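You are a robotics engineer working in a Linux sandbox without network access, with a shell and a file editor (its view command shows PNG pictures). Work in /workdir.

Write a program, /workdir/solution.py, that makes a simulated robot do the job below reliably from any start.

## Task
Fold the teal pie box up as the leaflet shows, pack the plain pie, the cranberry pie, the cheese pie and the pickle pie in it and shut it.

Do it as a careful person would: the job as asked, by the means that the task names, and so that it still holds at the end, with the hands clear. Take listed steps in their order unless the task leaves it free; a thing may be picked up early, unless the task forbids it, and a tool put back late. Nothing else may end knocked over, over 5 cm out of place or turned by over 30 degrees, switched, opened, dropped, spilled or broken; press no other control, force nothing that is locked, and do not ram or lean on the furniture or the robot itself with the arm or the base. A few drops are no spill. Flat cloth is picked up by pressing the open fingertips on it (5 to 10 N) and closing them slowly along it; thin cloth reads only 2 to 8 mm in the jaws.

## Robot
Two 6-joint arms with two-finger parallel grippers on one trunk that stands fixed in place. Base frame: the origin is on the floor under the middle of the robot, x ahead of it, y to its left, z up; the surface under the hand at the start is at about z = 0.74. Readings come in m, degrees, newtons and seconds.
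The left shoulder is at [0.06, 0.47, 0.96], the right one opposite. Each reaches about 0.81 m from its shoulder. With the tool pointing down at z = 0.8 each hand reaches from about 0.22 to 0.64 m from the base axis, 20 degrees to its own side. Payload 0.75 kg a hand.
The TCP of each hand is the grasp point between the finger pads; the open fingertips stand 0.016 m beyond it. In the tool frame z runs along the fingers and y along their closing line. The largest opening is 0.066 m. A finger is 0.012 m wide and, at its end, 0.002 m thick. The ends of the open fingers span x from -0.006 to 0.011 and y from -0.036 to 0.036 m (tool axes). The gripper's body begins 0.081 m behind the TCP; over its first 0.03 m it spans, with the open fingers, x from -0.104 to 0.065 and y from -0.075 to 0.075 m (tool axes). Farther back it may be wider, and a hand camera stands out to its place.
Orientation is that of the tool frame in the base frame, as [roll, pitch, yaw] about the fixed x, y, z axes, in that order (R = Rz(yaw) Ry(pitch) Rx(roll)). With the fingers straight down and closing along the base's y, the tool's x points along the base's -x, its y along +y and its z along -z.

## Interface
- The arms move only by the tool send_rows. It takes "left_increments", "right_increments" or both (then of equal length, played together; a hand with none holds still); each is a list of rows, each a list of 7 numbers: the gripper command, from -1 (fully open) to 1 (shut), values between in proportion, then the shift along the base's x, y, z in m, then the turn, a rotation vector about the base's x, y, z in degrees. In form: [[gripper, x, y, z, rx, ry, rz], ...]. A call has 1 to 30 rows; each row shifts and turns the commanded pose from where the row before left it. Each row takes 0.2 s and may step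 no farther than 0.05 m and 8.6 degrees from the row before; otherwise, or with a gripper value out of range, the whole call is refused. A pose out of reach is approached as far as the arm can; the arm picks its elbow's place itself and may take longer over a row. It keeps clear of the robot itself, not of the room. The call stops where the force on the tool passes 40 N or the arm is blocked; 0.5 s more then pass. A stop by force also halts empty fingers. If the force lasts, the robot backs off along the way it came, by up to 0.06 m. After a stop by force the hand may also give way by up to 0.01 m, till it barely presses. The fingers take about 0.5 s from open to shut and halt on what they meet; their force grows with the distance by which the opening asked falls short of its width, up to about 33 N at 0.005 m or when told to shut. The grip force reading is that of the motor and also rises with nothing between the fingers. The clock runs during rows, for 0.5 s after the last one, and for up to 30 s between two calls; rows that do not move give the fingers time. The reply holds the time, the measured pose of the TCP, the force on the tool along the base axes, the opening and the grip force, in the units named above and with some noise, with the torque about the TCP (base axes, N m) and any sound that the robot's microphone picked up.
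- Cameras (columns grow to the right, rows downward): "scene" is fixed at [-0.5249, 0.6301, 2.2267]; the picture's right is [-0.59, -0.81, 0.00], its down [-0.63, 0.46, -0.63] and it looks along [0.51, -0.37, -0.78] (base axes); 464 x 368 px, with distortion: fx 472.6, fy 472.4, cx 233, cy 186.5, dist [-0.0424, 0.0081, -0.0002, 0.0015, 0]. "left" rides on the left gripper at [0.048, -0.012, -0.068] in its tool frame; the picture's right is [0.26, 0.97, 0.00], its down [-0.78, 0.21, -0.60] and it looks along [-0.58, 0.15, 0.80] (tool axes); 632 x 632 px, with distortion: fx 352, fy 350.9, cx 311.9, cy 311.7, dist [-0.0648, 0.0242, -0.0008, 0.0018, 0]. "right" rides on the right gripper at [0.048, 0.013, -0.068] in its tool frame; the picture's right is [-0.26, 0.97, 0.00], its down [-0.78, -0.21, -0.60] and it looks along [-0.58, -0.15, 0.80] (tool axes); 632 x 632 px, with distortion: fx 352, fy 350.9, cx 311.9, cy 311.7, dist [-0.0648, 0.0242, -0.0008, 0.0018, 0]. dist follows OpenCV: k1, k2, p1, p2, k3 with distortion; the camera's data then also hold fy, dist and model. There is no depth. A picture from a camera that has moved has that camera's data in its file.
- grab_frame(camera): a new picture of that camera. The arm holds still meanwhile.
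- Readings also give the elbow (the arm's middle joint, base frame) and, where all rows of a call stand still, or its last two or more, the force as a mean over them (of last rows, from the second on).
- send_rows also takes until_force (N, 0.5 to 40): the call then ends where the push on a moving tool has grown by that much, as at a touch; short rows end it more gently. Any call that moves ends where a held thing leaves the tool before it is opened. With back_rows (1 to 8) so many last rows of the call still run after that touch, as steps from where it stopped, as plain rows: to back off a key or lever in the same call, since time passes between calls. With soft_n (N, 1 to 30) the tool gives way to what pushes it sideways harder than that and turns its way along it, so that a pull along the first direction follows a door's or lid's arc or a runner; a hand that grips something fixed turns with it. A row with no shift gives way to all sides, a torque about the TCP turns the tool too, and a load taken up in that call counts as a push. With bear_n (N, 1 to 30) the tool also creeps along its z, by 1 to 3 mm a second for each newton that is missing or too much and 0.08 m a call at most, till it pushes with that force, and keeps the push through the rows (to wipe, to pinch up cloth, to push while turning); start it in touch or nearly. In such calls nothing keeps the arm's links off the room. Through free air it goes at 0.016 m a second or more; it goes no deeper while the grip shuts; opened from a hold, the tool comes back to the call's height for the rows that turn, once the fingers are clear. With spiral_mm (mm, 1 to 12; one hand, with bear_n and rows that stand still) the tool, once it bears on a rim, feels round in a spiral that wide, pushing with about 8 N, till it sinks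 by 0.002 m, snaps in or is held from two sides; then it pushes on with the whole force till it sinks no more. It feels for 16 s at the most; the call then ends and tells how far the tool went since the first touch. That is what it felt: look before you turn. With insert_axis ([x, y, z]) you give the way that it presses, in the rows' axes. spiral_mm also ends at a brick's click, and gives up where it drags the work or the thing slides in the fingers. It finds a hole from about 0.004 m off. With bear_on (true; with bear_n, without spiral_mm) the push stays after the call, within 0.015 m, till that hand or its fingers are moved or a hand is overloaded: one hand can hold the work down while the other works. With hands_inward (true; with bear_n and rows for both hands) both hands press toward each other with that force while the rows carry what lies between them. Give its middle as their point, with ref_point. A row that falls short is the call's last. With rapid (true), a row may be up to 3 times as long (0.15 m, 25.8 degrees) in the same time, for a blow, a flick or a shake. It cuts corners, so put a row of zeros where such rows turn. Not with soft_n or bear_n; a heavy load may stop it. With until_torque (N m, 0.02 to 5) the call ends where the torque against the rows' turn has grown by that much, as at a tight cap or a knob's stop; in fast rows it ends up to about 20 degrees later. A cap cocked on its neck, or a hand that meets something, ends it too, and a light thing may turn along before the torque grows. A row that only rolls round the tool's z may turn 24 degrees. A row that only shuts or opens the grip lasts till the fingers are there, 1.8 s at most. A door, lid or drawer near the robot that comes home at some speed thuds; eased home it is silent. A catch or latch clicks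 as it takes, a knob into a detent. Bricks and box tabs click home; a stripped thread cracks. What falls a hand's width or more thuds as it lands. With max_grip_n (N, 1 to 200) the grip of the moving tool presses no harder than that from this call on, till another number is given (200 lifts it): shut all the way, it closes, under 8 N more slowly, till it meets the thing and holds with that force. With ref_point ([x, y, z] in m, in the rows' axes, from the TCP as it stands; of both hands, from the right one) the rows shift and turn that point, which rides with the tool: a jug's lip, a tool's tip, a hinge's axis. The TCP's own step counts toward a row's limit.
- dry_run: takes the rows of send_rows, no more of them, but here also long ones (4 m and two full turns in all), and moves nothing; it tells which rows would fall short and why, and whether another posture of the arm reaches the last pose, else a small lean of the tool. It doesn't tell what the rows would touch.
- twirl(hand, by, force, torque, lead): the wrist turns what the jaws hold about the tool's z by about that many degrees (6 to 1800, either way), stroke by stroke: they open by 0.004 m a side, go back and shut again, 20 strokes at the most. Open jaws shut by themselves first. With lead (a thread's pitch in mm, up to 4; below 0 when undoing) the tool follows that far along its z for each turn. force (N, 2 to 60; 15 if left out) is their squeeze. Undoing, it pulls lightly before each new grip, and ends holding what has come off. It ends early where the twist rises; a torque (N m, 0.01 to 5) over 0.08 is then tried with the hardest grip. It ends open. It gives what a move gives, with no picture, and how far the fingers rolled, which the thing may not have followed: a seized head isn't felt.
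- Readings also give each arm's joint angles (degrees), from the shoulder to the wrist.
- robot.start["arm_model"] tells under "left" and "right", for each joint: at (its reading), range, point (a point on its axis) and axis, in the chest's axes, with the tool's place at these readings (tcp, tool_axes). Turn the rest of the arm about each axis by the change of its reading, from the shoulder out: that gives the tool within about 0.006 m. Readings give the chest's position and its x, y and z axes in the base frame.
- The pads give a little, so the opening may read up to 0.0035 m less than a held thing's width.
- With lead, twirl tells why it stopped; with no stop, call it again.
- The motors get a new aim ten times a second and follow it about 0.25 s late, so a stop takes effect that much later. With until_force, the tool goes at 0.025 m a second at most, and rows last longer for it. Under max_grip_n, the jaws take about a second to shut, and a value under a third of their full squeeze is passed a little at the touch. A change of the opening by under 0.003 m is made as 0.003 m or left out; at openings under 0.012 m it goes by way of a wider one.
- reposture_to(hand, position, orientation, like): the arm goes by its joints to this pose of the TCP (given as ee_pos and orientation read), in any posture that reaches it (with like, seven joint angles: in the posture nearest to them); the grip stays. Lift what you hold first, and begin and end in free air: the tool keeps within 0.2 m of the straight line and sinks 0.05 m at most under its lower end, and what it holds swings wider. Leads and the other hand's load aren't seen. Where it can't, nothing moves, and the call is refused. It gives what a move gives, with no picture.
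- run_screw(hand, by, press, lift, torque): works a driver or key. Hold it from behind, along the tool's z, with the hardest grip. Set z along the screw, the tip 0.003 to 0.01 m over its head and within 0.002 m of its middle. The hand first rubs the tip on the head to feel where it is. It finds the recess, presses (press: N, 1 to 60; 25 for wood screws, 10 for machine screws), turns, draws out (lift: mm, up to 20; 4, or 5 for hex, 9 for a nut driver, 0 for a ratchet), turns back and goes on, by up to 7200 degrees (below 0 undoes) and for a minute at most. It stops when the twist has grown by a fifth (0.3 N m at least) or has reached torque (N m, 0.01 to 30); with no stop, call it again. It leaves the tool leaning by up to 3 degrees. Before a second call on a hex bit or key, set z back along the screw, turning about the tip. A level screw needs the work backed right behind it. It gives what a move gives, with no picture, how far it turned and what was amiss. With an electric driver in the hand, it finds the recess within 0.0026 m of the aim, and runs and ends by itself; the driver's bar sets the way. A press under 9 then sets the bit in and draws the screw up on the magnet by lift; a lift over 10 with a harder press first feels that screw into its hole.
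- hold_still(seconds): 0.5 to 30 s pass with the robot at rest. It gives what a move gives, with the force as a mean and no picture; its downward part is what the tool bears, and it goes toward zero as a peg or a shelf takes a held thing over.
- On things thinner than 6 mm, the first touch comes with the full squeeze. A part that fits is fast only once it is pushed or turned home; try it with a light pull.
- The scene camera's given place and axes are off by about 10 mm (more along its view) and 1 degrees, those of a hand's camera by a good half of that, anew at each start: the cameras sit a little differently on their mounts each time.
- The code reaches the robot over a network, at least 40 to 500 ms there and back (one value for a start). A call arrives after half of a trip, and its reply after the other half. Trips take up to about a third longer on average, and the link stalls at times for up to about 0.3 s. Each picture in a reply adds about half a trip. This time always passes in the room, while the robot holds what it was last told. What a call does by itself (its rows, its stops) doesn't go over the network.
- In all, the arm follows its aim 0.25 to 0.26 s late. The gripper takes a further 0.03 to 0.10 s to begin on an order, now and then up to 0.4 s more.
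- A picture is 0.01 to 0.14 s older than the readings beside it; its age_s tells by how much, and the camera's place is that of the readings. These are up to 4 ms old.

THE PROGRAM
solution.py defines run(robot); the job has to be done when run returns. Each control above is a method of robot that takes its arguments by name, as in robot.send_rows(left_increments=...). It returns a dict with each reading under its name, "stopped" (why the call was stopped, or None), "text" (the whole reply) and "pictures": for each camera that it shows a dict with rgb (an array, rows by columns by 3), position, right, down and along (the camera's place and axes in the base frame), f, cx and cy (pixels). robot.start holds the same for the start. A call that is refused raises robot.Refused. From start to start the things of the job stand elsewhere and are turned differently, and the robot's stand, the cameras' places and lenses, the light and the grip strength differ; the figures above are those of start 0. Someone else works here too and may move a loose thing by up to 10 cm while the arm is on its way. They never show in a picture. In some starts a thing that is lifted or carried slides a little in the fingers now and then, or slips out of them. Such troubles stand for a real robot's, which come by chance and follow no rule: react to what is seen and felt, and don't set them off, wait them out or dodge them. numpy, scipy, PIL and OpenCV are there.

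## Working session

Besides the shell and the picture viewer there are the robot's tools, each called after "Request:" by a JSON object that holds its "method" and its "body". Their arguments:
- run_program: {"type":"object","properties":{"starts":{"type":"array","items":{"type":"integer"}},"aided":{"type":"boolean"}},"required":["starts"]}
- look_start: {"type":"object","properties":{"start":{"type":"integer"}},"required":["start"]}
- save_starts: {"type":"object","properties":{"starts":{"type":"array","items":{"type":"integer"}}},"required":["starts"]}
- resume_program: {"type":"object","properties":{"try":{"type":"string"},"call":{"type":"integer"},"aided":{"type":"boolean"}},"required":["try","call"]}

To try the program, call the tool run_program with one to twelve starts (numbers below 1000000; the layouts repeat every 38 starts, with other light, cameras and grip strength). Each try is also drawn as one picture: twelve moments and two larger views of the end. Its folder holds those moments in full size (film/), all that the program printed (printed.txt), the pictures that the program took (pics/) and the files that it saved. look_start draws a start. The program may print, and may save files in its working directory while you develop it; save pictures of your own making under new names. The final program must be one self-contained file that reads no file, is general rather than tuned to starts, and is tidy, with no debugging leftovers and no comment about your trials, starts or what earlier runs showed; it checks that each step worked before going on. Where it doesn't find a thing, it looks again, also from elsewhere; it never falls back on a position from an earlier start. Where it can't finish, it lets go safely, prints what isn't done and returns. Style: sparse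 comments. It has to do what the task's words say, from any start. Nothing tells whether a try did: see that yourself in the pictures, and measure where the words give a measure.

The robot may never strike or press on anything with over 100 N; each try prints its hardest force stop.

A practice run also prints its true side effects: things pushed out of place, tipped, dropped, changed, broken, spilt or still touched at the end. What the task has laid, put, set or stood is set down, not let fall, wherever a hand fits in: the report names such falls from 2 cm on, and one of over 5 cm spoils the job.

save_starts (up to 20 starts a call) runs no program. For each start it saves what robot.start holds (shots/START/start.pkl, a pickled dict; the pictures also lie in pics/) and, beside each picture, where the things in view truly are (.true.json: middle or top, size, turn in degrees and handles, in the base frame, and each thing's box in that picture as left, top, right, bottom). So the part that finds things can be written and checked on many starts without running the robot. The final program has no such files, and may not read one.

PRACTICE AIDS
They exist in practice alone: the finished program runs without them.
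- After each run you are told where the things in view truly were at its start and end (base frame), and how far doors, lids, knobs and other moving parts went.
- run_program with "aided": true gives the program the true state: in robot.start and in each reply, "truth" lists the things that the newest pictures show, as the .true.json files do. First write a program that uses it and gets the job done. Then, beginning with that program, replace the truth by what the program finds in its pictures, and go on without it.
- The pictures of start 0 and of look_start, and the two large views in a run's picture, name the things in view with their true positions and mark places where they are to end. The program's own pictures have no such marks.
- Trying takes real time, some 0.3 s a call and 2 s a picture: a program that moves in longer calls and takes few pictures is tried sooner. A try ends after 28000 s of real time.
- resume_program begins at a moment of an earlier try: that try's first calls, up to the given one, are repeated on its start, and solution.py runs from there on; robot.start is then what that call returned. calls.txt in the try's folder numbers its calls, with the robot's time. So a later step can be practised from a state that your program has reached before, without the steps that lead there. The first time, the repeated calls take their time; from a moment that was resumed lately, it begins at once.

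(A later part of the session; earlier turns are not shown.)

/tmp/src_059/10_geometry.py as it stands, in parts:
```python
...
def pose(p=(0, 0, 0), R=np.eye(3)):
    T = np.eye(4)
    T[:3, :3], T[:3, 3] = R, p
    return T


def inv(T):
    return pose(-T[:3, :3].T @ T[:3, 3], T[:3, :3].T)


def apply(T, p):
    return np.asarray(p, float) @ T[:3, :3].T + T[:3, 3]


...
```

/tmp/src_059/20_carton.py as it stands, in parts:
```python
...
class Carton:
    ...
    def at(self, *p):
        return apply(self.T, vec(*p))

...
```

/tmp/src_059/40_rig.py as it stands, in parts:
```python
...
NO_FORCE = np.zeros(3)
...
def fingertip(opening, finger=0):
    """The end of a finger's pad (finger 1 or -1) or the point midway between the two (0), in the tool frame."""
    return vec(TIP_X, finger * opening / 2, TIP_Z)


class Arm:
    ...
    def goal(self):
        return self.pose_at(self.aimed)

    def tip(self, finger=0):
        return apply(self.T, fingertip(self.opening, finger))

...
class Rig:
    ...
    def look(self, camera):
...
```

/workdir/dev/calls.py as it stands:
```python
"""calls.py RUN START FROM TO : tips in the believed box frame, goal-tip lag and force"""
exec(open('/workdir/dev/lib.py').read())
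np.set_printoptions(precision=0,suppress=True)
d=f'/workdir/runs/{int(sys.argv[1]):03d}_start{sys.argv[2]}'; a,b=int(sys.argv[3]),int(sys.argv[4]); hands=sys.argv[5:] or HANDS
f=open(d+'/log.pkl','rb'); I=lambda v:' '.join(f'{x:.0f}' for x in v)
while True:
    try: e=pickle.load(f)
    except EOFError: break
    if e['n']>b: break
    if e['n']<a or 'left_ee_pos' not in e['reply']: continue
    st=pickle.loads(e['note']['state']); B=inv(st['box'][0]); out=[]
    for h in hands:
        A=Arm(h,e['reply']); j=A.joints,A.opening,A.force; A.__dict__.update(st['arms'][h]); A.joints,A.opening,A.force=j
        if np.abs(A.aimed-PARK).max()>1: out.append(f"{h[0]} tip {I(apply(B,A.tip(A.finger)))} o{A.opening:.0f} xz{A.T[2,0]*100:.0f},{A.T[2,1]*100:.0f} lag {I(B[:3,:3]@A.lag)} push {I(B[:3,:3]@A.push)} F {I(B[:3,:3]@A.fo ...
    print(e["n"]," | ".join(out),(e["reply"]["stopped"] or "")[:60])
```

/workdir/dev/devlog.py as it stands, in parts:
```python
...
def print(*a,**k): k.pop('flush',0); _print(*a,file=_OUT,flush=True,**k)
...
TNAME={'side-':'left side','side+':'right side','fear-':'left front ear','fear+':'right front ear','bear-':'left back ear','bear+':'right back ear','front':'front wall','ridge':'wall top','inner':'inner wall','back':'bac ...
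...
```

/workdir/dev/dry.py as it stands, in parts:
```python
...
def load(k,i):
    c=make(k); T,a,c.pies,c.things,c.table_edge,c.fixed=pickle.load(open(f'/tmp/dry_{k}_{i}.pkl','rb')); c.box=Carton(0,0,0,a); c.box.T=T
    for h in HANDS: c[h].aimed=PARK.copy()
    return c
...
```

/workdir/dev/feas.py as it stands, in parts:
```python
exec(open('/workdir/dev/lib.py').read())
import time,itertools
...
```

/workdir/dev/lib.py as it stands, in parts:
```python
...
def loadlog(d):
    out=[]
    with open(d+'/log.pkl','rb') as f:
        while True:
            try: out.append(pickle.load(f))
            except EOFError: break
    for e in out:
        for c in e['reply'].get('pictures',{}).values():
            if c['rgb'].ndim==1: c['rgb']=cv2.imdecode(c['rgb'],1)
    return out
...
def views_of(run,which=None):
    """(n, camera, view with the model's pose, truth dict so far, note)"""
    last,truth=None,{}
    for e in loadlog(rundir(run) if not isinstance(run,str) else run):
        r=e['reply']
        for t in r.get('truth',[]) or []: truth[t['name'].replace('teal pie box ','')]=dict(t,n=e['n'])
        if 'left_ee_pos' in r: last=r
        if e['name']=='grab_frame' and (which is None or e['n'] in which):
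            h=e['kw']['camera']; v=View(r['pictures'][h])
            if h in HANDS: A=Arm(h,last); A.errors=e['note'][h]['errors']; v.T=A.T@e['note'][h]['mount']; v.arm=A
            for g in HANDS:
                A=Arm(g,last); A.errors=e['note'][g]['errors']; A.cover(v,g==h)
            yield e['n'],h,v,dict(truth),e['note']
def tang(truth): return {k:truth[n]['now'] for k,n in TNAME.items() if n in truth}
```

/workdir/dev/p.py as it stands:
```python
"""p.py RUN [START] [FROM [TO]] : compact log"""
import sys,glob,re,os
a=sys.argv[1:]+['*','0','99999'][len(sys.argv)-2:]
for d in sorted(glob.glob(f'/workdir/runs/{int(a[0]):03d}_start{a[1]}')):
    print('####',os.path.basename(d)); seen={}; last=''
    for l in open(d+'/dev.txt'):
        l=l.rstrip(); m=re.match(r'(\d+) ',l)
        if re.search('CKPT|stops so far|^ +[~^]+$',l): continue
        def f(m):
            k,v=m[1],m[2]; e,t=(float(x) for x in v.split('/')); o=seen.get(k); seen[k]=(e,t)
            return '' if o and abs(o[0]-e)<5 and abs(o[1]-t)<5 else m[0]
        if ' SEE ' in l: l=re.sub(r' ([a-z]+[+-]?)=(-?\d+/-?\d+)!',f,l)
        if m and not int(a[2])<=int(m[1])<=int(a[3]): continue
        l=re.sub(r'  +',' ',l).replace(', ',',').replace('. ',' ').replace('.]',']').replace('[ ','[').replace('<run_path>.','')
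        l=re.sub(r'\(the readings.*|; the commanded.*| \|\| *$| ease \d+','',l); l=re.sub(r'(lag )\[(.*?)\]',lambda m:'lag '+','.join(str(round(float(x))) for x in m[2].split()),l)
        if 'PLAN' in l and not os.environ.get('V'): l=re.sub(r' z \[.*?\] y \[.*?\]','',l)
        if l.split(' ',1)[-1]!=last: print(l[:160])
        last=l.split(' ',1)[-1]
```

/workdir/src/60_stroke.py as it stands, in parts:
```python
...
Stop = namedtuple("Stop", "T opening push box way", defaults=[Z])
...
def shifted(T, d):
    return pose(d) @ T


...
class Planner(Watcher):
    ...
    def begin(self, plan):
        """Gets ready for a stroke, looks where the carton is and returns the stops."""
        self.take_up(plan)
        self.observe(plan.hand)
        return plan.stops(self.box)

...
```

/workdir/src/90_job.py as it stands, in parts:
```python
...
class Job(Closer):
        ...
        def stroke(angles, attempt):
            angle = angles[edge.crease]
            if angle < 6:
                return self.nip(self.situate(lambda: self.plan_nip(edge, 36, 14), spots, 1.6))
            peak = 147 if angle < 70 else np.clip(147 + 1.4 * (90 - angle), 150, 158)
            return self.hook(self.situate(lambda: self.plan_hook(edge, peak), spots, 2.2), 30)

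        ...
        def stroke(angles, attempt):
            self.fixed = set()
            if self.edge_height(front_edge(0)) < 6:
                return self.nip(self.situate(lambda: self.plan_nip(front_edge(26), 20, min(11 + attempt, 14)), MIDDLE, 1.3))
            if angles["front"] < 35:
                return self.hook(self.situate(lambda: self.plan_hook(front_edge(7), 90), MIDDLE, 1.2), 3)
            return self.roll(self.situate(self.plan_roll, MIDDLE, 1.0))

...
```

View /workdir/view/leaf.png

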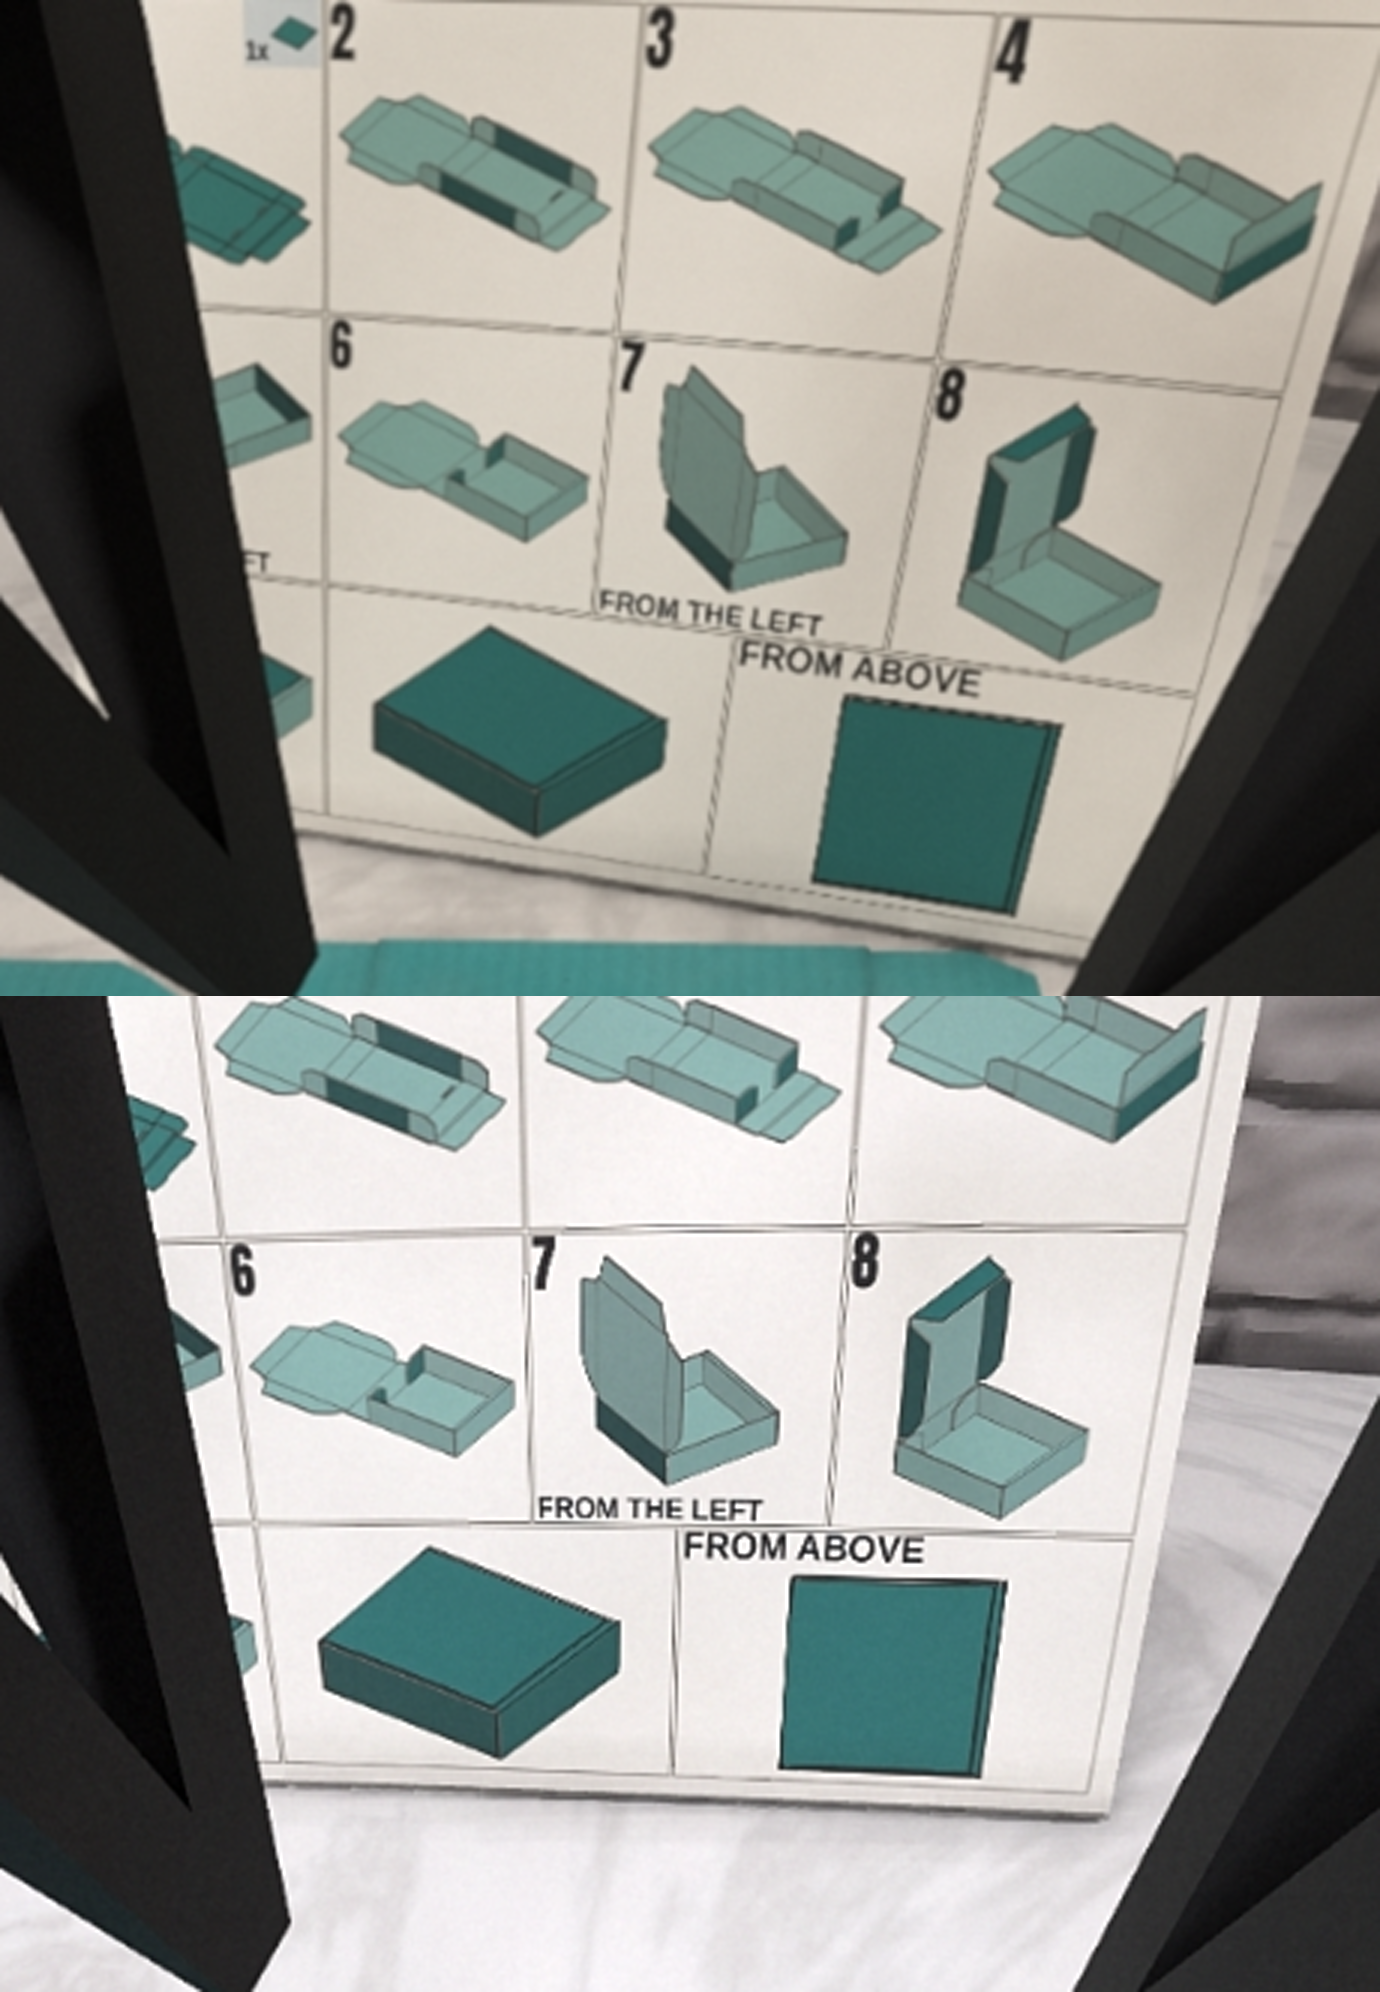

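```bash
cd /workdir && cat > dev/ang.py <<'E'
"""ang.py RUN START FROM TO names... : true angles at every call"""
exec(open('/workdir/dev/lib.py').read())
d=f'/workdir/runs/{int(sys.argv[1]):03d}_start{sys.argv[2]}'; a,b=int(sys.argv[3]),int(sys.argv[4]); names=sys.argv[5:]
f=open(d+'/log.pkl','rb'); last=None
while True:
    try: e=pickle.load(f)
    except EOFError: break
    if e['n']>b: break
    r=e['reply']
    if e['n']<a or not r.get('truth'): continue
    t=tang({x['name'].replace('teal pie box ',''):x for x in r['truth']})
    s=' '.join(f"{k}={t[k]:.1f}" for k in names if k in t)
    if s!=last: print(e['n'],s,*([f"t{r['clock']:.0f} o{r['left_grip_width']*1000:.1f}/{r['right_grip_width']*1000:.1f} ff{r['left_finger_force']:.0f}/{r['right_finger_force']:.0f}"] if 'clock' in r and 'left_grip_width' in r else []))
    last=s
E
python3 dev/ang.py 62 0 238 270 front ridge inner side+ side- fear+ fear-; python3 dev/p.py 62 8 | cut -c1-170 | head -70
```

```text
238 front=90.6 ridge=92.6 inner=11.0 side+=89.7 side-=89.7 fear+=93.7 fear-=94.0 t584 o65.5/42.4 ff0/1
239 front=90.2 ridge=97.9 inner=14.0 side+=90.3 side-=90.4 fear+=92.1 fear-=92.8 t585 o65.5/42.1 ff0/0
240 front=90.6 ridge=98.1 inner=21.3 side+=90.3 side-=90.4 fear+=91.0 fear-=91.7 t587 o65.5/37.7 ff0/2
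241 front=90.5 ridge=98.2 inner=21.2 side+=90.4 side-=90.4 fear+=89.9 fear-=90.5 t588 o65.5/37.7 ff0/2
242 front=90.5 ridge=98.6 inner=36.7 side+=90.4 side-=90.5 fear+=90.0 fear-=90.0 t589 o65.5/33.0 ff0/1
243 front=90.5 ridge=98.4 inner=50.3 side+=90.4 side-=90.5 fear+=90.0 fear-=90.0 t590 o65.5/26.3 ff0/3
244 front=90.5 ridge=98.2 inner=56.8 side+=90.4 side-=90.5 fear+=90.0 fear-=90.0 t592 o65.5/23.9 ff0/6
245 front=88.6 ridge=95.9 inner=62.9 side+=90.4 side-=90.5 fear+=89.5 fear-=89.5 t593 o65.5/21.3 ff0/19
246 front=88.5 ridge=87.2 inner=75.7 side+=90.4 side-=90.5 fear+=89.5 fear-=89.5 t597 o65.5/19.0 ff0/25
247 front=90.0 ridge=70.3 inner=109.8 side+=90.4 side-=90.5 fear+=89.6 fear-=89.6 t601 o65.5/8.3 ff0/18
248 front=89.7 ridge=69.8 inner=108.2 side+=90.4 side-=90.5 fear+=89.6 fear-=89.6 t605 o65.5/24.4 ff0/0
249 front=89.7 ridge=69.8 inner=108.1 side+=90.4 side-=90.5 fear+=89.6 fear-=89.6 t609 o65.5/66.0 ff0/0
250 front=89.7 ridge=69.8 inner=108.0 side+=90.4 side-=90.5 fear+=89.6 fear-=89.6 t610 o65.5/66.0 ff0/0
251 front=89.7 ridge=69.8 inner=108.0 side+=90.4 side-=90.5 fear-=89.6
252 front=89.7 ridge=70.0 inner=107.4 side+=90.4 side-=90.5 fear-=89.6 t616 o65.8/66.0 ff0/0
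261 front=89.6 ridge=70.0 inner=107.4 side+=90.4 side-=90.5 fear-=89.6 t637 o43.7/65.8 ff0/0
262 front=89.6 ridge=70.0 inner=107.3 side+=90.4 side-=90.5 fear-=89.6
263 front=89.6 ridge=70.0 inner=107.1 side+=90.4 side-=90.5 fear-=89.6 t643 o43.9/65.8 ff1/0
264 front=89.6 ridge=70.0 inner=107.0 side+=90.4 side-=90.5 fear-=89.6 t646 o43.7/65.8 ff0/0
265 front=89.6 ridge=70.0 inner=107.0 side+=90.4 side-=90.5
266 front=89.6 ridge=70.0 inner=106.7 side+=90.4 side-=90.5 t655 o43.7/65.8 ff0/0
267 front=89.6 ridge=70.0 inner=106.5 side+=90.4 side-=90.5 t659 o43.7/65.8 ff0/0
268 front=89.6 ridge=70.1 inner=106.4 side+=90.4 side-=90.5 t662 o65.8/65.8 ff0/0
269 front=89.6 ridge=70.1 inner=106.3 side+=90.4 side-=90.5 t664 o65.8/65.8 ff0/0
270 front=89.6 ridge=70.1 inner=106.3 side+=90.4 side-=90.5 fear+=89.6
#### 062_start8
42 == the side+ wall is not up
42 PLAN 1.42 l+1 at [123,-61,25] hold [-41,-52]
53 ! stopped in row 2 (left hand): the arm was blocked (hand on something outside)
53 RECOVER Astray: stopped in row 2 (left hand): the arm was blocked (hand on something outside)
62 SEE l [277,69] 31 side+=0/-0 fear+=0/0 bear+=-0/0 || box=273,69,31
62 PLAN 1.47 l-1 at [123,-55,22] hold [-40,-77]
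76 ! stopped in row 2 (left hand): the arm was blocked (hand on something outside)
76 RECOVER Astray: stopped in row 2 (left hand): the arm was blocked (hand on something outside)
86 SEE l [274,67] 32 side+=1/1 fear+=0/0 bear+=0/0 || box=271,69,32
86 PLAN 1.45 l+1 at [122,-1,22] hold [-40,-3]
105 drive True lag 1,-2,-2 side+=36 box=270,69,32
108 SEE l [275,69] 32 side+=14/14 fear+=0/0 bear+=-0/0
108 PLAN 1.11 l+1 at [121,58,26] hold [-40,-3]
125 peak side+=147 fear+=-27 bear+=-27 box=270,68,32 lag 0,-2,-3
129 SEE l [273,68] 33 side+=93/95 fear+=-41/-40 bear+=-39/-40 || box=269,69,33
129 == the side- wall is not up
129 SLIDE to [355,80] 24
131 PLAN 0.25 l+0 at [84,27,38]
139 SEE l [353,78] 25 || side+=94 box=351,77,25
139 PLAN 1.99 r-1 at [-120,-60,21] hold [12,-22]
156 drive True lag -1,1,-2 side-=44 box=351,79,26
160 SEE r [357,78] 26 side-=28/28 fear-=0/0 bear-=-0/0
160 SLIDE to [400,0] 16
162 PLAN 0.37 l+0 at [83,30,38]
171 SEE l [398,-2] 17 || box=395,-2,17
171 PLAN 2.74 l-1 at [-116,-55,27] hold [12,-83]
176 moved l [4.4 -2.6] 0.1 box=396,-2,17
190 peak side-=146 fear-=-26 bear-=-26 lag 2,-1,-4
195 SEE l [403,-2] 17 side-=94/95 fear-=-41/-41 bear-=-39/-41
195 == the fear+ ear is not in
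195 SLIDE to [370,40] 8
197 PLAN 0.32 l+0 at [-84,27,38]
205 SEE l [368,42] 8 || side-=94 box=366,42,8
205 PLAN 1.38 r+1 at [109,-116,32] hold [0,93]
215 peak side+=92 fear+=135 box=366,41,8 lag -3,1,1
219 SEE r [368,42] 8 fear+=83/80 || side+=90
219 == the fear- ear is not in
219 PLAN 0.70 r-1 at [-106,-110,37] hold [0,93]
225 peak side-=92 fear-=137 lag 2,-2,0
229 SEE r [369,43] 8 fear-=82/81 || side-=87
229 == the front wall is not locked
229 PLAN 0.95 r-1 at [1,-177,23] hold [0,32]
246 drive False lag 20,-34,-7 ridge=33 inner=-1 box=367,41,8
252 SEE r [371,43] 8 front=12/-0! ridge=6/33! inner=6/-1! || box=367,40,8
252 PLAN 0.75 r-1 at [4,-170,41] hold [1,33]
269 peak side-=86 side+=86 fear-=87 fear+=87 front=69 ridge=58 inner=6 box=368,39,8 lag 1,-3,-1
277 SEE r [372,41] 8 front=41/38 ridge=14/33! inner=17/2! || fear-=81 fear+=81
277 PLAN 0.81 r+1 at [3,-180,64] hold [0,50]
296 ! stopped in row 2 (right hand): the held thing left the tool
308 SEE r [374,39] 8 front=90/90 ridge=81/70! inner=98/108! || side-=90 side+=90 fear-=90 fear+=90 bear-=-40 box=369,37,8
308 == the bear+ ear is not in
308 PLAN 1.08 l-1 at [107,119,32] hold [0,-23]
320 peak bear+=136 inner=106 box=370,38,8 lag -2,1,0
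324 SEE l [374,39] 8 bear+=81/81
324 == the bear- ear is not in
324 PLAN 1.83 l+1 at [-108,108,33] hold [1,-26]
333 peak bear-=137 front=89 inner=105 lag 0,2,1
337 SEE l [375,39] 9 front=93/81! ridge=81/56! inner=98/75! bear-=81/81 || front=81 ridge=56 inner=75
337 == the back wall is not up
337 PLAN 0.97 l+1 at [29,337,22] hold [0,0]
345 moved l [-4.6 0.9] -0.3 fear+=87 front=52 inner=63
356 drive True lag -3,2,-1 fear-=88 flap=3
361 SEE l [372,39] 8 front=93/52! inner=98/63! back=-0/-0 lid=11/nan flap=-1/nan || box=370,37,8
361 PLAN 1.39 l+0 at [-1,332,44] hold [-1,-16]
374 peak side-=87 side+=87 fear-=85 fear+=85 front=51 inner=62 back=91 lid=27 flap=-13 box=369,37,9 lag -4,-2,2
383 SEE l [372,35] 9 back=40/44 lid=19/nan flap=-0/0 fear+=90/85! fear-=90/85! || bear-=83 box=369,35,9
383 == the lid's wing+ is not folded in
383 SLIDE to [355,80] 8
385 PLAN 0.31 l+0 at [-88,27,38]
```

```bash
cd /workdir && cat dev/exp/util.py | head -90; cat dev/build.py; python3 dev/ang.py 62 8 298 310 front ridge inner;  python3 dev/p.py 62 20 | cut -c1-170 | head -90
```

```text
import time as _t, traceback as _tb
def lagof(c,h): return inv(c.box.T)[:3,:3]@c[h].lag
I=lambda v:np.round(v).astype(int).tolist()
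def desc(c,plan):
    if plan is None: return print('no plan')
    s=plan.stops(c.box); T=inv(c.box.T)@s[1].T; Q=c.joints_along(plan.hand,s); hold=plan.hold
    print(f'PLAN {plan.cost:.2f} {plan.hand[0]}{plan.finger:+d} at {I(T[:3,3])} z {I(T[:3,2]*100)} y {I(T[:3,1]*100)} ease {-1 if Q is None else ease(Q).min():.0f}', '' if hold is None else f'hold {I(hold[:2,3])}')
def truths(c):
    t=c.robot.truth; return {k:t[n]['now'] for k,n in TNAME.items() if n in t and t[n]['n']==c.robot.n}
class Dev(Job):
    verbose=False
    def say(c,*a): print(c.robot.n,*a,flush=True)
    def inspect(c,hand,doubts,least=1):
        n=c.robot.n; c.robot.tag=('inspect',doubts)
        try: super().inspect(hand,doubts,least)
        finally: c.robot.tag=None
        t=truths(c); a=c.box.angles
        c.say('SEE',hand[0],I(c.box.T[:2,3]),round(c.box.yaw),' '.join(f'{k}={a[k]:.0f}/{t.get(k,np.nan):.0f}'+'!'*int(abs(a[k]-t.get(k,a[k]))>4.5) for k in CREASES if k in doubts and k not in c.fixed or abs(a[k]-t.get(k,a[k]))>4.5),'||',tangles(c,doubts))
    def observe(c,hand,view=None):
        T=c.box.T; c.robot.tag=('observe',)
        try: super().observe(hand,view)
        finally: c.robot.tag=None
        d=inv(T)@c.box.T
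        if np.linalg.norm(d[:2,3])>4 or abs(d[1,0])>0.035: c.say('  moved',hand[0],d[:2,3],round(atan(d[1,0],d[0,0]),1),tangles(c))
    def pause(c,s):
        if s:
            h=next((h for h in HANDS if h in c.holding),None) or 'left'; w=c.other(h); c.look('scene'); c.say('  peak',tangles(c),'lag',lagof(c,w))
        super().pause(s)
    def drive(c,hand,stops,**k):
        ok=super().drive(hand,stops,**k)
        if not ok or k.get('follow'): c.look('scene'); c.say('  drive',ok,'lag',lagof(c,hand),tangles(c))
        return ok
    def take_up(c,plan): print(c.robot.n,end=' '); desc(c,plan); super().take_up(plan)
    def recover(c,doubts): c.say('RECOVER',_tb.format_exc().splitlines()[-1][:150]); super().recover(doubts)
    def slide_box(c,T): c.say('SLIDE to',I(T[:2,3]),round(atan(T[1,0],T[0,0]))); return super().slide_box(T)
    def work(c,what,*a):
        c.say('==',what); super().work(what,*a)
    def carry(c,plan,kind,slot):
        p=lambda:I(np.array(c.robot.truth[kind+' pie']['centre'])*1000) if kind+' pie' in c.robot.truth else None
        c.say('CARRY',kind,I(c.pies[kind]),p())
        try: super().carry(plan,kind,slot)
        except Astray as e: c.say('  astray',e); raise
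def tr(c,cam,tag=''):
    c.look(cam); print(c.robot.n,tag,'||',tangles(c))
def job(robot,first=0,last=99):
    t0=_t.time(); c=begin(robot,Dev)
    for i,(name,step) in enumerate(c.steps()):
        if first<=i<=last:
            try: step()
            except Exception as e:
                c.say('FAILED',name,repr(e)); 
                if not isinstance(e,Trouble): print(*_tb.format_exc().splitlines()[-7:-1],sep='\n')
                break
            ckpt(c,f's{i}')
    else: c.say('DONE')
    c.withdraw(); c.look('scene'); _LAST.clear(); c.say('END',tangles(c),f'real {_t.time()-t0:.0f}')
    return c
"""build.py [EXP [RUN:CKPT]]"""
import sys, glob, base64, pickle
parts=[open(f).read() for f in sorted(glob.glob('/workdir/src/*.py'))]
if len(sys.argv)>1:
    res=''
    if len(sys.argv)>2:
        r,name=sys.argv[2].split(':'); f=glob.glob(f'/workdir/runs/{r if "_" in r else "%03d_*"%int(r)}')[0]
        if name.isdigit():
            L=open(f+'/log.pkl','rb')
            while (e:=pickle.load(L))['n']!=int(name): pass
            b=e['note']['state']
        else: b=open(f+f'/ck_{name}.pkl','rb').read()
        res=base64.b64encode(b).decode()
        print('resume',f,'call',pickle.loads(b)['n'])
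    parts.append(f'RESUME="{res}"\n'+open('/workdir/dev/devlog.py').read()); parts.append(open('/workdir/dev/exp/util.py').read()); parts.append(open(f'/workdir/dev/exp/{sys.argv[1]}.py').read())
open('/workdir/solution.py','w').write('\n\n'.join(p.rstrip('\n')+'\n' for p in parts))
compile(open('/workdir/solution.py').read(),'solution.py','exec')
298 front=88.1 ridge=97.8 inner=39.2 t802 o65.8/33.0 ff0/1
299 front=88.3 ridge=97.4 inner=49.5 t804 o65.8/28.0 ff0/1
300 front=88.6 ridge=97.7 inner=58.7 t805 o65.8/24.0 ff0/4
301 front=88.6 ridge=90.9 inner=69.9 t807 o65.8/20.5 ff0/16
302 front=88.5 ridge=82.2 inner=83.5 t810 o65.8/17.5 ff0/22
303 front=90.0 ridge=70.9 inner=109.3 t814 o65.8/8.3 ff0/30
304 front=89.7 ridge=69.8 inner=108.3 t818 o65.8/24.3 ff0/0
305 front=89.7 ridge=69.8 inner=108.1 t821 o65.8/24.3 ff0/0
306 front=89.7 ridge=69.8 inner=108.0 t826 o65.8/66.0 ff0/0
307 front=89.7 ridge=69.8 inner=107.9 t827 o65.8/66.0 ff0/0
309 front=89.6 ridge=70.2 inner=106.3 t832 o65.8/66.0 ff0/0
#### 062_start20
56 == the side+ wall is not up
56 SLIDE to [325,80] -7
59 PLAN 0.43 l+0 at [4,47,20]
66 SEE l [351,70] -10 || box=343,72,-10
66 PLAN 2.06 l-1 at [120,62,20] hold [-39,42]
82 drive False lag 38,30,4 side+=6 box=343,71,-10
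87 SEE l [348,70] -10 side+=6/6 fear+=0/nan bear+=0/0 || box=342,71,-10
87 PLAN 1.39 l-1 at [119,62,20] hold [-39,42]
100 drive True lag 2,-2,-3 side+=32
105 SEE l [347,69] -10 side+=12/11 fear+=0/nan bear+=1/0
105 PLAN 2.36 l+1 at [121,64,25] hold [-42,48]
128 peak side+=142 fear+=-14 bear+=-14 box=341,69,-10 lag -2,-1,-7
132 SEE l [345,68] -9 side+=87/88 fear+=-14/nan bear+=-13/-14 || box=340,69,-9
132 == the side- wall is not up
132 SLIDE to [430,60] 24
134 PLAN 0.32 l+0 at [89,36,37]
143 SEE l [426,56] 23 || side+=86 fear+=-13 bear+=-13 box=421,60,23
143 PLAN 1.42 r-1 at [-123,60,23] hold [12,78]
158 drive False lag -50,42,-7
161 SEE r [429,59] 23 side-=0/0 fear-=1/0 bear-=-0/0 || box=421,59,23
161 PLAN 1.45 r+1 at [-121,62,22] hold [12,78]
178 drive True lag 7,1,10 side-=30 box=422,58,24
182 SEE r [429,59] 24 side-=10/10 fear-=0/0 bear-=-0/0
182 PLAN 1.81 r-1 at [-121,-3,23] hold [12,78]
200 peak side-=146 fear-=-26 bear-=-26 box=423,58,24 lag -2,0,-3
206 SEE r [430,59] 24 side-=90/91 fear-=-29/-29 bear-=-27/-29
206 == the fear+ ear is not in
206 SLIDE to [385,40] 0
210 PLAN 0.26 l+0 at [-86,27,38]
222 SEE l [387,41] 1 || side-=90 box=379,42,1
222 PLAN 1.39 r-1 at [93,-127,32] hold [4,91]
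232 peak side+=84 fear+=132 lag -4,2,0
237 SEE r [385,43] 1 fear+=81/78 || side+=82
237 == the fear- ear is not in
237 PLAN 0.73 r-1 at [-103,-115,34] hold [4,91]
246 peak side-=91 fear-=141 lag 2,-2,0
250 SEE r [387,43] 0 fear-=85/84 || side-=84
250 == the front wall is not locked
250 PLAN 1.24 r-1 at [5,-175,22] hold [3,27]
267 drive False lag 19,-24,1 ridge=35 inner=2
276 SEE r [384,44] 1 front=20/-0! ridge=1/35! inner=1/2 || box=379,42,0
276 PLAN 0.74 r-1 at [6,-168,45] hold [1,33]
295 peak box=379,42,1 lag 4,-8,-3
310 SEE r [386,44] 1 ridge=8/35! inner=5/2
310 PLAN 0.51 r-1 at [4,-167,49] hold [1,33]
325 peak lag 7,-7,-1
335 SEE r [385,45] 1 front=4/0 ridge=13/35! inner=20/2! || box=379,43,1
335 PLAN 0.79 r-1 at [4,-167,42] hold [2,36]
353 peak front=11 box=378,44,1 lag 6,-6,-2
365 SEE r [384,46] 1 front=13/11 ridge=19/35!
365 PLAN 0.50 r-1 at [4,-159,58] hold [2,36]
381 peak side+=81 fear-=86 front=70 ridge=67 inner=10 lag 2,-2,-2
395 SEE r [384,46] 1 front=32/30 || fear-=84 box=377,44,1
395 PLAN 0.47 r-1 at [4,-141,81] hold [2,36]
407 peak side+=80 fear-=89 fear+=91 front=86 ridge=50 inner=6 lag 1,-3,-1
415 SEE r [384,45] 1 front=51/48 ridge=1/35! inner=38/4! || fear-=84 fear+=78 box=377,45,1
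415 PLAN 0.81 r+1 at [3,-161,76] hold [2,56]
435 ! stopped in row 2 (right hand): the held thing left the tool
446 SEE r [385,48] 1 front=90/90 ridge=81/70! inner=98/108! || side-=90 side+=90 fear-=90 box=376,46,1
446 == the bear+ ear is not in
446 PLAN 1.02 l-1 at [90,126,34] hold [0,-26]
454 moved r [-0.4 12.6] 0.0 side+=88 fear-=88 fear+=85 front=52 ridge=54 inner=63
456 moved l [-2.4 -14.3] -0.2
459 peak side+=86 fear-=87 fear+=84 bear+=132 front=51 inner=61 box=376,45,1 lag -2,-3,2
464 SEE l [380,44] 1 front=92/51! ridge=81/54! inner=98/61! fear+=91/83! bear+=78/79 || side+=85 fear+=83
464 == the bear- ear is not in
464 PLAN 1.09 l+1 at [-101,121,33] hold [0,-26]
469 peak side-=91 fear-=88 bear-=136 lag 1,0,0
473 SEE l [381,44] 1 fear-=90/84! bear-=80/80 || side-=85 fear-=84
473 == the back wall is not up
473 PLAN 0.96 l+1 at [-26,336,22] hold [0,0]
491 drive True lag 1,4,-4 front=50 lid=44 flap=3 box=376,44,1
495 SEE l [381,45] 2 back=2/-0 lid=9/nan flap=1/1
495 PLAN 1.33 l+0 at [-1,332,46] hold [0,-16]
502 moved r [-0.1 5.4] -0.2 front=48 box=375,43,1
504 moved l [-2.6 -6.6] -0.1
509 peak side-=84 side+=84 fear+=82 ridge=53 back=91 lid=26 flap=-12 box=374,43,1 lag -3,-1,-3
517 SEE l [382,43] 2 back=43/44 lid=18/nan flap=-1/0 || inner=60
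517 == the lid's wing+ is not folded in
517 PLAN 0.88 l+0 at [113,198,167] hold [0,-16]
524 peak lid=19 wing+=122 box=375,43,1 lag -1,-2,1
529 SEE l [381,43] 1 back=43/43 lid=18/nan wing+=69/nan || side+=83
529 PLAN 0.57 l+0 at [86,196,170] hold [0,-16]
533 ! stopped in row 25 (left hand): the held thing left the tool
534 ! stopped in row 9 (left hand): the held thing left the tool
536 peak fear-=83 lid=17 wing+=160 box=374,43,2 lag -3,-4,2
544 SEE l [382,43] 2 back=41/43 lid=19/nan wing+=96/nan
544 == the lid's wing- is not folded in
544 PLAN 0.59 l+0 at [-115,203,161] hold [0,-16]
```

```bash
cd /workdir && cat > dev/exp/lock2.py <<'E'
QUICK=1
def run(robot):
    c=begin(robot,Dev); h='right'; arm=c[h]
    def st(tag,r=None):
        if r is None: c.look('scene')
        t=c.robot.truth
        print(c.robot.n,tag,' '.join(f"{k}={t[TNAME[k]]['now']:.1f}" for k in ('front','ridge','inner')),f'o{arm.opening:.1f}','tip',apply(inv(c.box.T),arm.tip()),'F',inv(c.box.T)[:3,:3]@arm.force,c.heard[-30:])
        return 'click' in c.heard
    c.heard=''
    st('now',1); R=arm.goal[:3,:3]; u=apply(inv(c.box.T)@arm.goal,fingertip(0))[0]
    T=pose(c.box.at(u,-88,11)-R@fingertip(0),R)
    for o in (15,12,9,9,0,9,10,8):
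        for k in range(2):
            c.stroke(h,[Stop(T,o,NO_FORCE,None)]*5); done=st(f'hold {o}',1)
        if done: break
    c.stroke(h,[Stop(T,24,NO_FORCE,None)]*4); st('open',1)
    c.stroke(h,[Stop(shifted(T,Z*55),24,NO_FORCE,None)]); st('up')
E
python3 dev/build.py lock2 062_start0:246
```

```text
resume /workdir/runs/062_start0 call 246
```

Request:
{"method": "resume_program", "body": {"try": "062_start0", "call": 246, "aided": true}}

```text
start 0: the program ran to its end; ended at 630 s after 21 calls; force stops 0; side effects: pie box is still touched; picture: runs/063_start0/film.png
truly, at the start (base frame, m): teal pie box middle [0.44, 0.121, 0.741], turned 34.0 degrees; plain pie middle [0.435, -0.241, 0.76], turned 179.0 degrees; teal pie box inside top [0.439, 0.122, 0.743], turned 34.0 degrees; cranberry pie middle [0.347, -0.239, 0.76], turned -141.0 degrees; cheese pie middle [0.433, -0.329, 0.76], turned -101.0 degrees; pickle pie middle [0.345, -0.327, 0.76], turned -61.0 degrees; pie tray middle [0.39, -0.284, 0.744], turned 179.0 degrees; teal pie box left side middle [0.349, 0.06, 0.741], turned to 0.0 degrees (shut 90.0, open 0.0); teal pie box left back ear middle [0.286, 0.154, 0.741], turned to 0.0 degrees (shut 90.0, open 0.0); teal pie box left front ear middle [0.414, -0.037, 0.741], turned to -0.0 degrees (shut 90.0, open 0.0); teal pie box back wall middle [0.376, 0.216, 0.741], turned to -0.0 degrees (shut 90.0, open 0.0); teal pie box front wall middle [0.503, 0.026, 0.741], turned to -0.0 degrees (shut 90.0, open 0.0); teal pie box wall top middle [0.518, 0.004, 0.741], turned to -0.0 degrees (shut 90.0, open 0.0); teal pie box left lid wing middle [0.231, 0.253, 0.741], turned to 0.0 degrees (shut 90.0, open 0.0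); teal pie box inner wall middle [0.532, -0.017, 0.741], turned to 0.0 degrees (shut 90.0, open 0.0); teal pie box lid middle [0.315, 0.306, 0.741], turned to -0.0 degrees (shut 90.0, open 0.0)
truly, at the end (base frame, m): teal pie box middle [0.386, 0.04, 0.741], turned 1.0 degrees; plain pie middle [0.435, -0.241, 0.76], turned 179.0 degrees; teal pie box inside top [0.386, 0.042, 0.743], turned 1.0 degrees; cranberry pie middle [0.347, -0.239, 0.76], turned -141.0 degrees; cheese pie middle [0.433, -0.329, 0.76], turned -101.0 degrees; pickle pie middle [0.345, -0.327, 0.76], turned -61.0 degrees; teal pie box wall top middle [0.388, -0.048, 0.788], turned to 69.7 degrees (shut 90.0, open 0.0); teal pie box inner wall middle [0.388, -0.044, 0.767], turned to 108.2 degrees (shut 90.0, open 0.0); teal pie box front wall middle [0.388, -0.051, 0.764], turned to 89.7 degrees (shut 90.0, open 0.0); teal pie box back wall middle [0.383, 0.154, 0.741], turned to 0.0 degrees (shut 90.0, open 0.0); teal pie box right front ear middle [0.446, -0.047, 0.764], turned to 89.6 degrees (shut 90.0, open 0.0); teal pie box left front ear middle [0.33, -0.049, 0.764], turned to 89.6 degrees (shut 90.0, open 0.0); teal pie box right side middle [0.472, 0.042, 0.764], turned to 90.4 degrees (shut 90.0, open 0.0); teal pie box left side middle [0.3, 0.038, 0.764], turned to 90.5 degrees (shut 90.0, open 0.0); teal pie box left back ear middle [0.282, 0.147, 0.764], turned to -36.6 degrees (shut 90.0, open 0.0); teal pie box lid middle [0.381, 0.263, 0.741], turned to -0.0 degrees (shut 90.0, open 0.0)
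truly, parts that move: teal pie box left side turns from 90 (shut) to 0 (open) degrees: 0 at the start, 0 to 156.6 on the way, 90.5 at the end; teal pie box left back ear turns from 90 (shut) to 0 (open) degrees: 0 at the start, -65.6 to 0 on the way, -36.6 at the end; teal pie box left front ear turns from 90 (shut) to 0 (open) degrees: -0 at the start, -65.7 to 139.4 on the way, 89.6 at the end; teal pie box back wall turns from 90 (shut) to 0 (open) degrees: -0 at the start, -0.1 to -0 on the way, 0 at the end; teal pie box front wall turns from 90 (shut) to 0 (open) degrees: -0 at the start, -0 to 90.7 on the way, 89.7 at the end; teal pie box wall top turns from 90 (shut) to 0 (open) degrees: -0 at the start, -0 to 98.6 on the way, 69.7 at the end; teal pie box left lid wing turns from 90 (shut) to 0 (open) degrees: 0 at the start, 0 to 0 on the way, 0 at the end; teal pie box inner wall turns from 90 (shut) to 0 (open) degrees: 0 at the start, -0.7 to 109.4 on the way, 108.2 at the end
```

```bash
cd /workdir && cat runs/063_start0/dev.txt | cut -c1-170; cat runs/061_start*/dev.txt | cut -c1-170; ls runs | tail -22
```

```text
246 now front=88.5 ridge=87.2 inner=75.7 o19.0 tip [  1.1 -83.   16.4] F [ 5.1  8.1 -1.3] 
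247 hold 15 front=88.5 ridge=85.6 inner=78.1 o18.5 tip [  1.1 -83.3  16.5] F [ 2.8  5.2 -0.6] 
248 hold 15 front=88.5 ridge=84.8 inner=79.3 o18.2 tip [  1.1 -83.4  16.5] F [ 2.9  4.9 -1.4] 
249 hold 12 front=89.2 ridge=77.1 inner=90.8 o15.6 tip [  0.7 -84.5  16.7] F [1.9 2.4 1.4] 
250 hold 12 front=88.7 ridge=76.9 inner=91.8 o15.3 tip [  0.7 -84.9  16.8] F [ 0.1  1.3 -0.7] 
251 ! stopped in row 4 (right hand): the held thing left the tool; the commanded pose is now the measured one
252 ! stopped in row 2 (right hand): the held thing left the tool; the commanded pose is now the measured one
253 hold 9 front=89.8 ridge=69.6 inner=108.6 o9.9 tip [  2.  -87.6  15.5] F [-1.8 -3.2  8.9] 
254 hold 9 front=89.8 ridge=69.6 inner=108.6 o9.9 tip [  2.3 -87.3  15. ] F [-1.6 -2.5  8.4] 
255 hold 9 front=89.8 ridge=69.6 inner=108.6 o9.9 tip [  2.3 -87.2  14.8] F [-1.  -2.   8.4] 
256 hold 9 front=89.8 ridge=69.6 inner=108.6 o9.9 tip [  2.3 -87.2  14.7] F [-0.7 -1.7  9.3] 
257 hold 0 front=90.0 ridge=70.7 inner=109.4 o8.3 tip [  2.4 -87.5  14.5] F [-1.4 -3.2 10.7] 
258 hold 0 front=90.0 ridge=70.8 inner=109.3 o8.3 tip [  2.4 -87.5  14.5] F [-1.1 -2.6 10.3] 
259 hold 9 front=89.8 ridge=69.7 inner=108.4 o10.1 tip [  0.6 -86.8  10.6] F [1.4 0.3 4.5] 
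260 hold 9 front=89.8 ridge=69.7 inner=108.5 o10.1 tip [  0.6 -86.8  10.6] F [1.2 0.4 5.4] 
261 hold 10 front=89.8 ridge=69.7 inner=108.5 o10.1 tip [  0.6 -86.8  10.6] F [ 0.3 -0.   4.9] 
262 hold 10 front=89.8 ridge=69.7 inner=108.6 o10.1 tip [  0.6 -86.7  10.6] F [0.7 0.3 4.3] 
263 hold 8 front=89.9 ridge=70.9 inner=109.2 o8.6 tip [  0.5 -87.2  10.5] F [ 0.2 -1.1  5.7] 
264 hold 8 front=89.9 ridge=71.0 inner=109.1 o8.6 tip [  0.5 -87.2  10.5] F [0.1 0.2 5.7] 
265 open front=89.7 ridge=69.7 inner=108.4 o23.7 tip [ -0.2 -87.4   8.8] F [-0.5 -0.6  0.4] 
267 up front=89.7 ridge=69.7 inner=108.3 o23.7 tip [ -1.6 -88.3  64.1] F [ 1.3  1.3 -2.9] 
346 now front=89.4 ridge=70.1 inner=104.7 o12.0 tip [  1.4 -88.   11.6] F [ 3.1  7.6 -2.7] 
347 ! heard: click, click
347 ! stopped in row 1 (right hand): the held thing left the tool; the commanded pose is now the measured one
348 hold 9 front=90.1 ridge=81.4 inner=99.2 o8.3 tip [  1.7 -89.6  11. ] F [-1.  -6.1  4.1] heard: click, click
349 hold 9 front=90.1 ridge=81.4 inner=99.2 o8.3 tip [  1.6 -89.5  11. ] F [-0.5 -2.6  5.7] heard: click, click
350 hold 9 front=90.1 ridge=81.4 inner=99.2 o8.3 tip [  1.6 -89.5  11. ] F [-0.2 -3.2  6.2] heard: click, click
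351 hold 9 front=90.1 ridge=81.4 inner=99.2 o8.3 tip [  1.6 -89.5  11. ] F [ 0.9 -2.3  6.1] heard: click, click
352 shut front=90.1 ridge=81.4 inner=99.2 o8.3 tip [  1.6 -89.5  11. ] F [-1.2 -2.2  5.9] heard: click, click
353 down 5 front=89.9 ridge=81.4 inner=99.2 o8.3 tip [  1.7 -89.6  11. ] F [-1.1 -2.1  9.1] heard: click, click
354 down 10 front=89.9 ridge=81.4 inner=99.2 o8.3 tip [  1.7 -89.6  11. ] F [ 3.4  4.2 15.9] heard: click, click
355 eased front=89.9 ridge=81.4 inner=99.2 o8.3 tip [  1.5 -89.6  11. ] F [-0.   0.1 -7.5] heard: click, click
356 open front=89.4 ridge=81.4 inner=97.6 o24.2 tip [  0.2 -89.2  11.8] F [-0.6 -0.8 -2.9] heard: click, click
358 up front=89.4 ridge=81.4 inner=97.6 o24.2 tip [ -1.1 -90.   63.6] F [ 0.1  0.1 -3.2] heard: click, click
360 wait front=89.4 ridge=81.4 inner=97.6 o24.2 tip [ -0.3 -86.5  72.6] F [ 2.1  4.  -1.3] heard: click, click
362 wait front=89.4 ridge=81.4 inner=97.6 o24.2 tip [ -0.1 -85.6  75.9] F [ 0.9  1.  -0.8] heard: click, click
364 wait front=89.4 ridge=81.4 inner=97.6 o24.2 tip [ -0.  -84.8  77.4] F [0.4 1.3 0.2] heard: click, click
056_start22
057_start11
057_start12
057_start2
057_start20
057_start27
057_start33
058_start27
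059_start11
059_start12
059_start2
059_start20
059_start27
059_start33
060_start2
061_start2
062_start0
062_start20
062_start24
062_start31
062_start8
063_start0
```

```bash
cd /workdir && grep -l "heard" runs/*/dev.txt runs/*/printed.txt 2>/dev/null; grep "heard" runs/0[45]*/dev.txt runs/04*/printed.txt 2>/dev/null| cut -c1-200 | head; python3 dev/ang.py 60 2 335 352 front ridge inner; python3 dev/calls.py 60 2 338 350 right
```

```text
runs/059_start27/dev.txt
runs/061_start2/dev.txt
runs/040_start27/printed.txt
runs/043_start27/printed.txt
runs/059_start27/dev.txt:300 ! heard: click, click
runs/040_start27/printed.txt:    c.roll(c.plan_roll()); ckpt(c,'roll'); print(c.heard)
runs/043_start27/printed.txt:401 ! heard: click, click
```

```bash
cd /workdir && python3 dev/ang.py 59 27 292 304 front ridge inner;  python3 dev/calls.py 59 27 295 302 right; python3 dev/ang.py 43 27 1 999 front ridge inner | tail -22; tail -30 runs/043_start27/printed.txt | cut -c1-200; python3 dev/ang.py 60 2 0 999 front ridge inner | tail -30
```

```text
292 front=90.6 ridge=98.3 inner=14.6 t734 o65.9/39.0 ff0/1
293 front=90.6 ridge=98.4 inner=21.0 t734 o65.9/36.3 ff0/1
294 front=90.5 ridge=98.3 inner=29.7 t736 o65.9/31.0 ff0/2
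295 front=90.6 ridge=98.4 inner=38.4 t737 o65.9/30.6 ff0/1
296 front=90.5 ridge=98.1 inner=46.4 t738 o65.9/28.2 ff0/2
297 front=90.5 ridge=98.0 inner=56.6 t740 o65.9/25.9 ff0/3
298 front=88.6 ridge=90.7 inner=70.4 t742 o65.9/21.1 ff0/25
299 front=89.5 ridge=79.0 inner=100.2 t744 o65.9/10.2 ff0/1
300 front=89.6 ridge=80.8 inner=99.7 t745 o65.9/8.8 ff0/16
301 front=89.4 ridge=80.9 inner=98.1 t750 o65.9/24.3 ff0/0
295 r tip 1 -62 25 o31 xz0,-17 lag -1 -1 1 push 0 0 -5 F 2 3 6 
296 r tip 1 -65 22 o28 xz1,-11 lag -1 -1 -0 push 0 0 -4 F -3 -4 6 
297 r tip 1 -66 11 o26 xz1,-1 lag -1 -1 -2 push 0 0 0 F -4 -9 6 
298 r tip 1 -71 11 o21 xz1,-1 lag -1 -3 -1 push 0 0 0 F 4 6 -4 
299 r tip 1 -82 12 o10 xz1,-0 lag -1 -1 -0 push 0 0 0 F -2 -2 -2 stopped in row 2 (right hand): the held thing left the tool;
300 r tip 0 -83 12 o9 xz-0,-0 lag -0 -0 -0 push 0 0 0 F -2 -4 2 
301 r tip 0 -77 60 o24 xz-1,0 lag -0 1 5 push 0 0 0 F 1 2 -4 
302 r tip 84 -78 142 o66 xz-42,-21 lag -0 2 3 push 0 0 0 F -9 -7 -0 
397 front=89.6 ridge=97.6 inner=57.0 t1220 o65.8/26.1 ff0/2
399 front=88.5 ridge=87.4 inner=75.2 t1222 o65.8/20.2 ff0/15
400 front=89.6 ridge=77.6 inner=102.2 t1224 o65.8/9.8 ff0/3
401 front=89.6 ridge=80.3 inner=99.9 t1224 o65.8/9.4 ff0/2
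402 front=89.6 ridge=80.5 inner=100.0 t1226 o65.8/8.3 ff0/28
410 front=89.6 ridge=80.7 inner=99.8 t1232 o65.8/9.1 ff0/6
414 front=89.4 ridge=80.5 inner=98.4 t1235 o65.8/24.2 ff0/0
398 low [ -1.4 -65.5  11.2] open 26.1 [89.6, 97.6, 57.0] F [-5.6 -7.   5.6] side-=90 side+=90 fear-=90 bear-=-41 bear+=-1 front=90 ridge=98 inner=57 box=398,52,0
400 ! stopped in row 3 (right hand): the held thing left the tool; the commanded pose is now the measured one
401 ! heard: click, click
403 shut [ -1.5 -83.1  11.4] open 8.3 [89.6, 80.5, 100.0] F [-6.6 -7.1  6.1] side+=89 ridge=80 inner=100 box=398,51,0
405 light [ -1.5 -82.7  11.4] open 9.0 [89.6, 80.5, 100.0] F [-6.4 -7.4  5. ] 
407 z10 [ -1.4 -82.7  11.4] open 9.0 [89.6, 80.5, 100.0] F [-7.3 -7.8  7.5] 
409 z8 [ -1.1 -82.5  11.3] open 9.1 [89.6, 80.5, 100.0] F [-6.7 -9.1  9.9] box=398,52,0
411 z6 [  0.1 -82.5   8.4] open 9.1 [89.6, 80.7, 99.8] F [-4.8 -5.6  9.4] ridge=81
413 z4 [  0.4 -82.4   7.2] open 9.1 [89.6, 80.7, 99.8] F [-4.2 -6.5  8.5] 
415 open [  0.6 -75.3   5. ] open 24.2 [89.4, 80.5, 98.4] F [ 1.3  2.4 -3.3] front=89 ridge=80 inner=98
417 up [ -0.1 -77.5  56.7] open 24.2 [89.4, 80.5, 98.4] F [ 0.9 -0.1 -3. ] 
0 front=89.4 ridge=70.1 inner=104.7 t1015 o66.0/12.0 ff0/20
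1 front=89.8 ridge=69.5 inner=108.9
2 front=89.5 ridge=79.4 inner=99.7
3 front=89.8 ridge=81.3 inner=99.2
4 front=89.5 ridge=82.3 inner=98.0 t1019 o65.8/9.6 ff0/1
5 front=89.5 ridge=82.5 inner=97.9 t1022 o66.0/9.4 ff0/3
7 front=89.4 ridge=82.5 inner=96.5 t1025 o66.0/66.0 ff0/0
```

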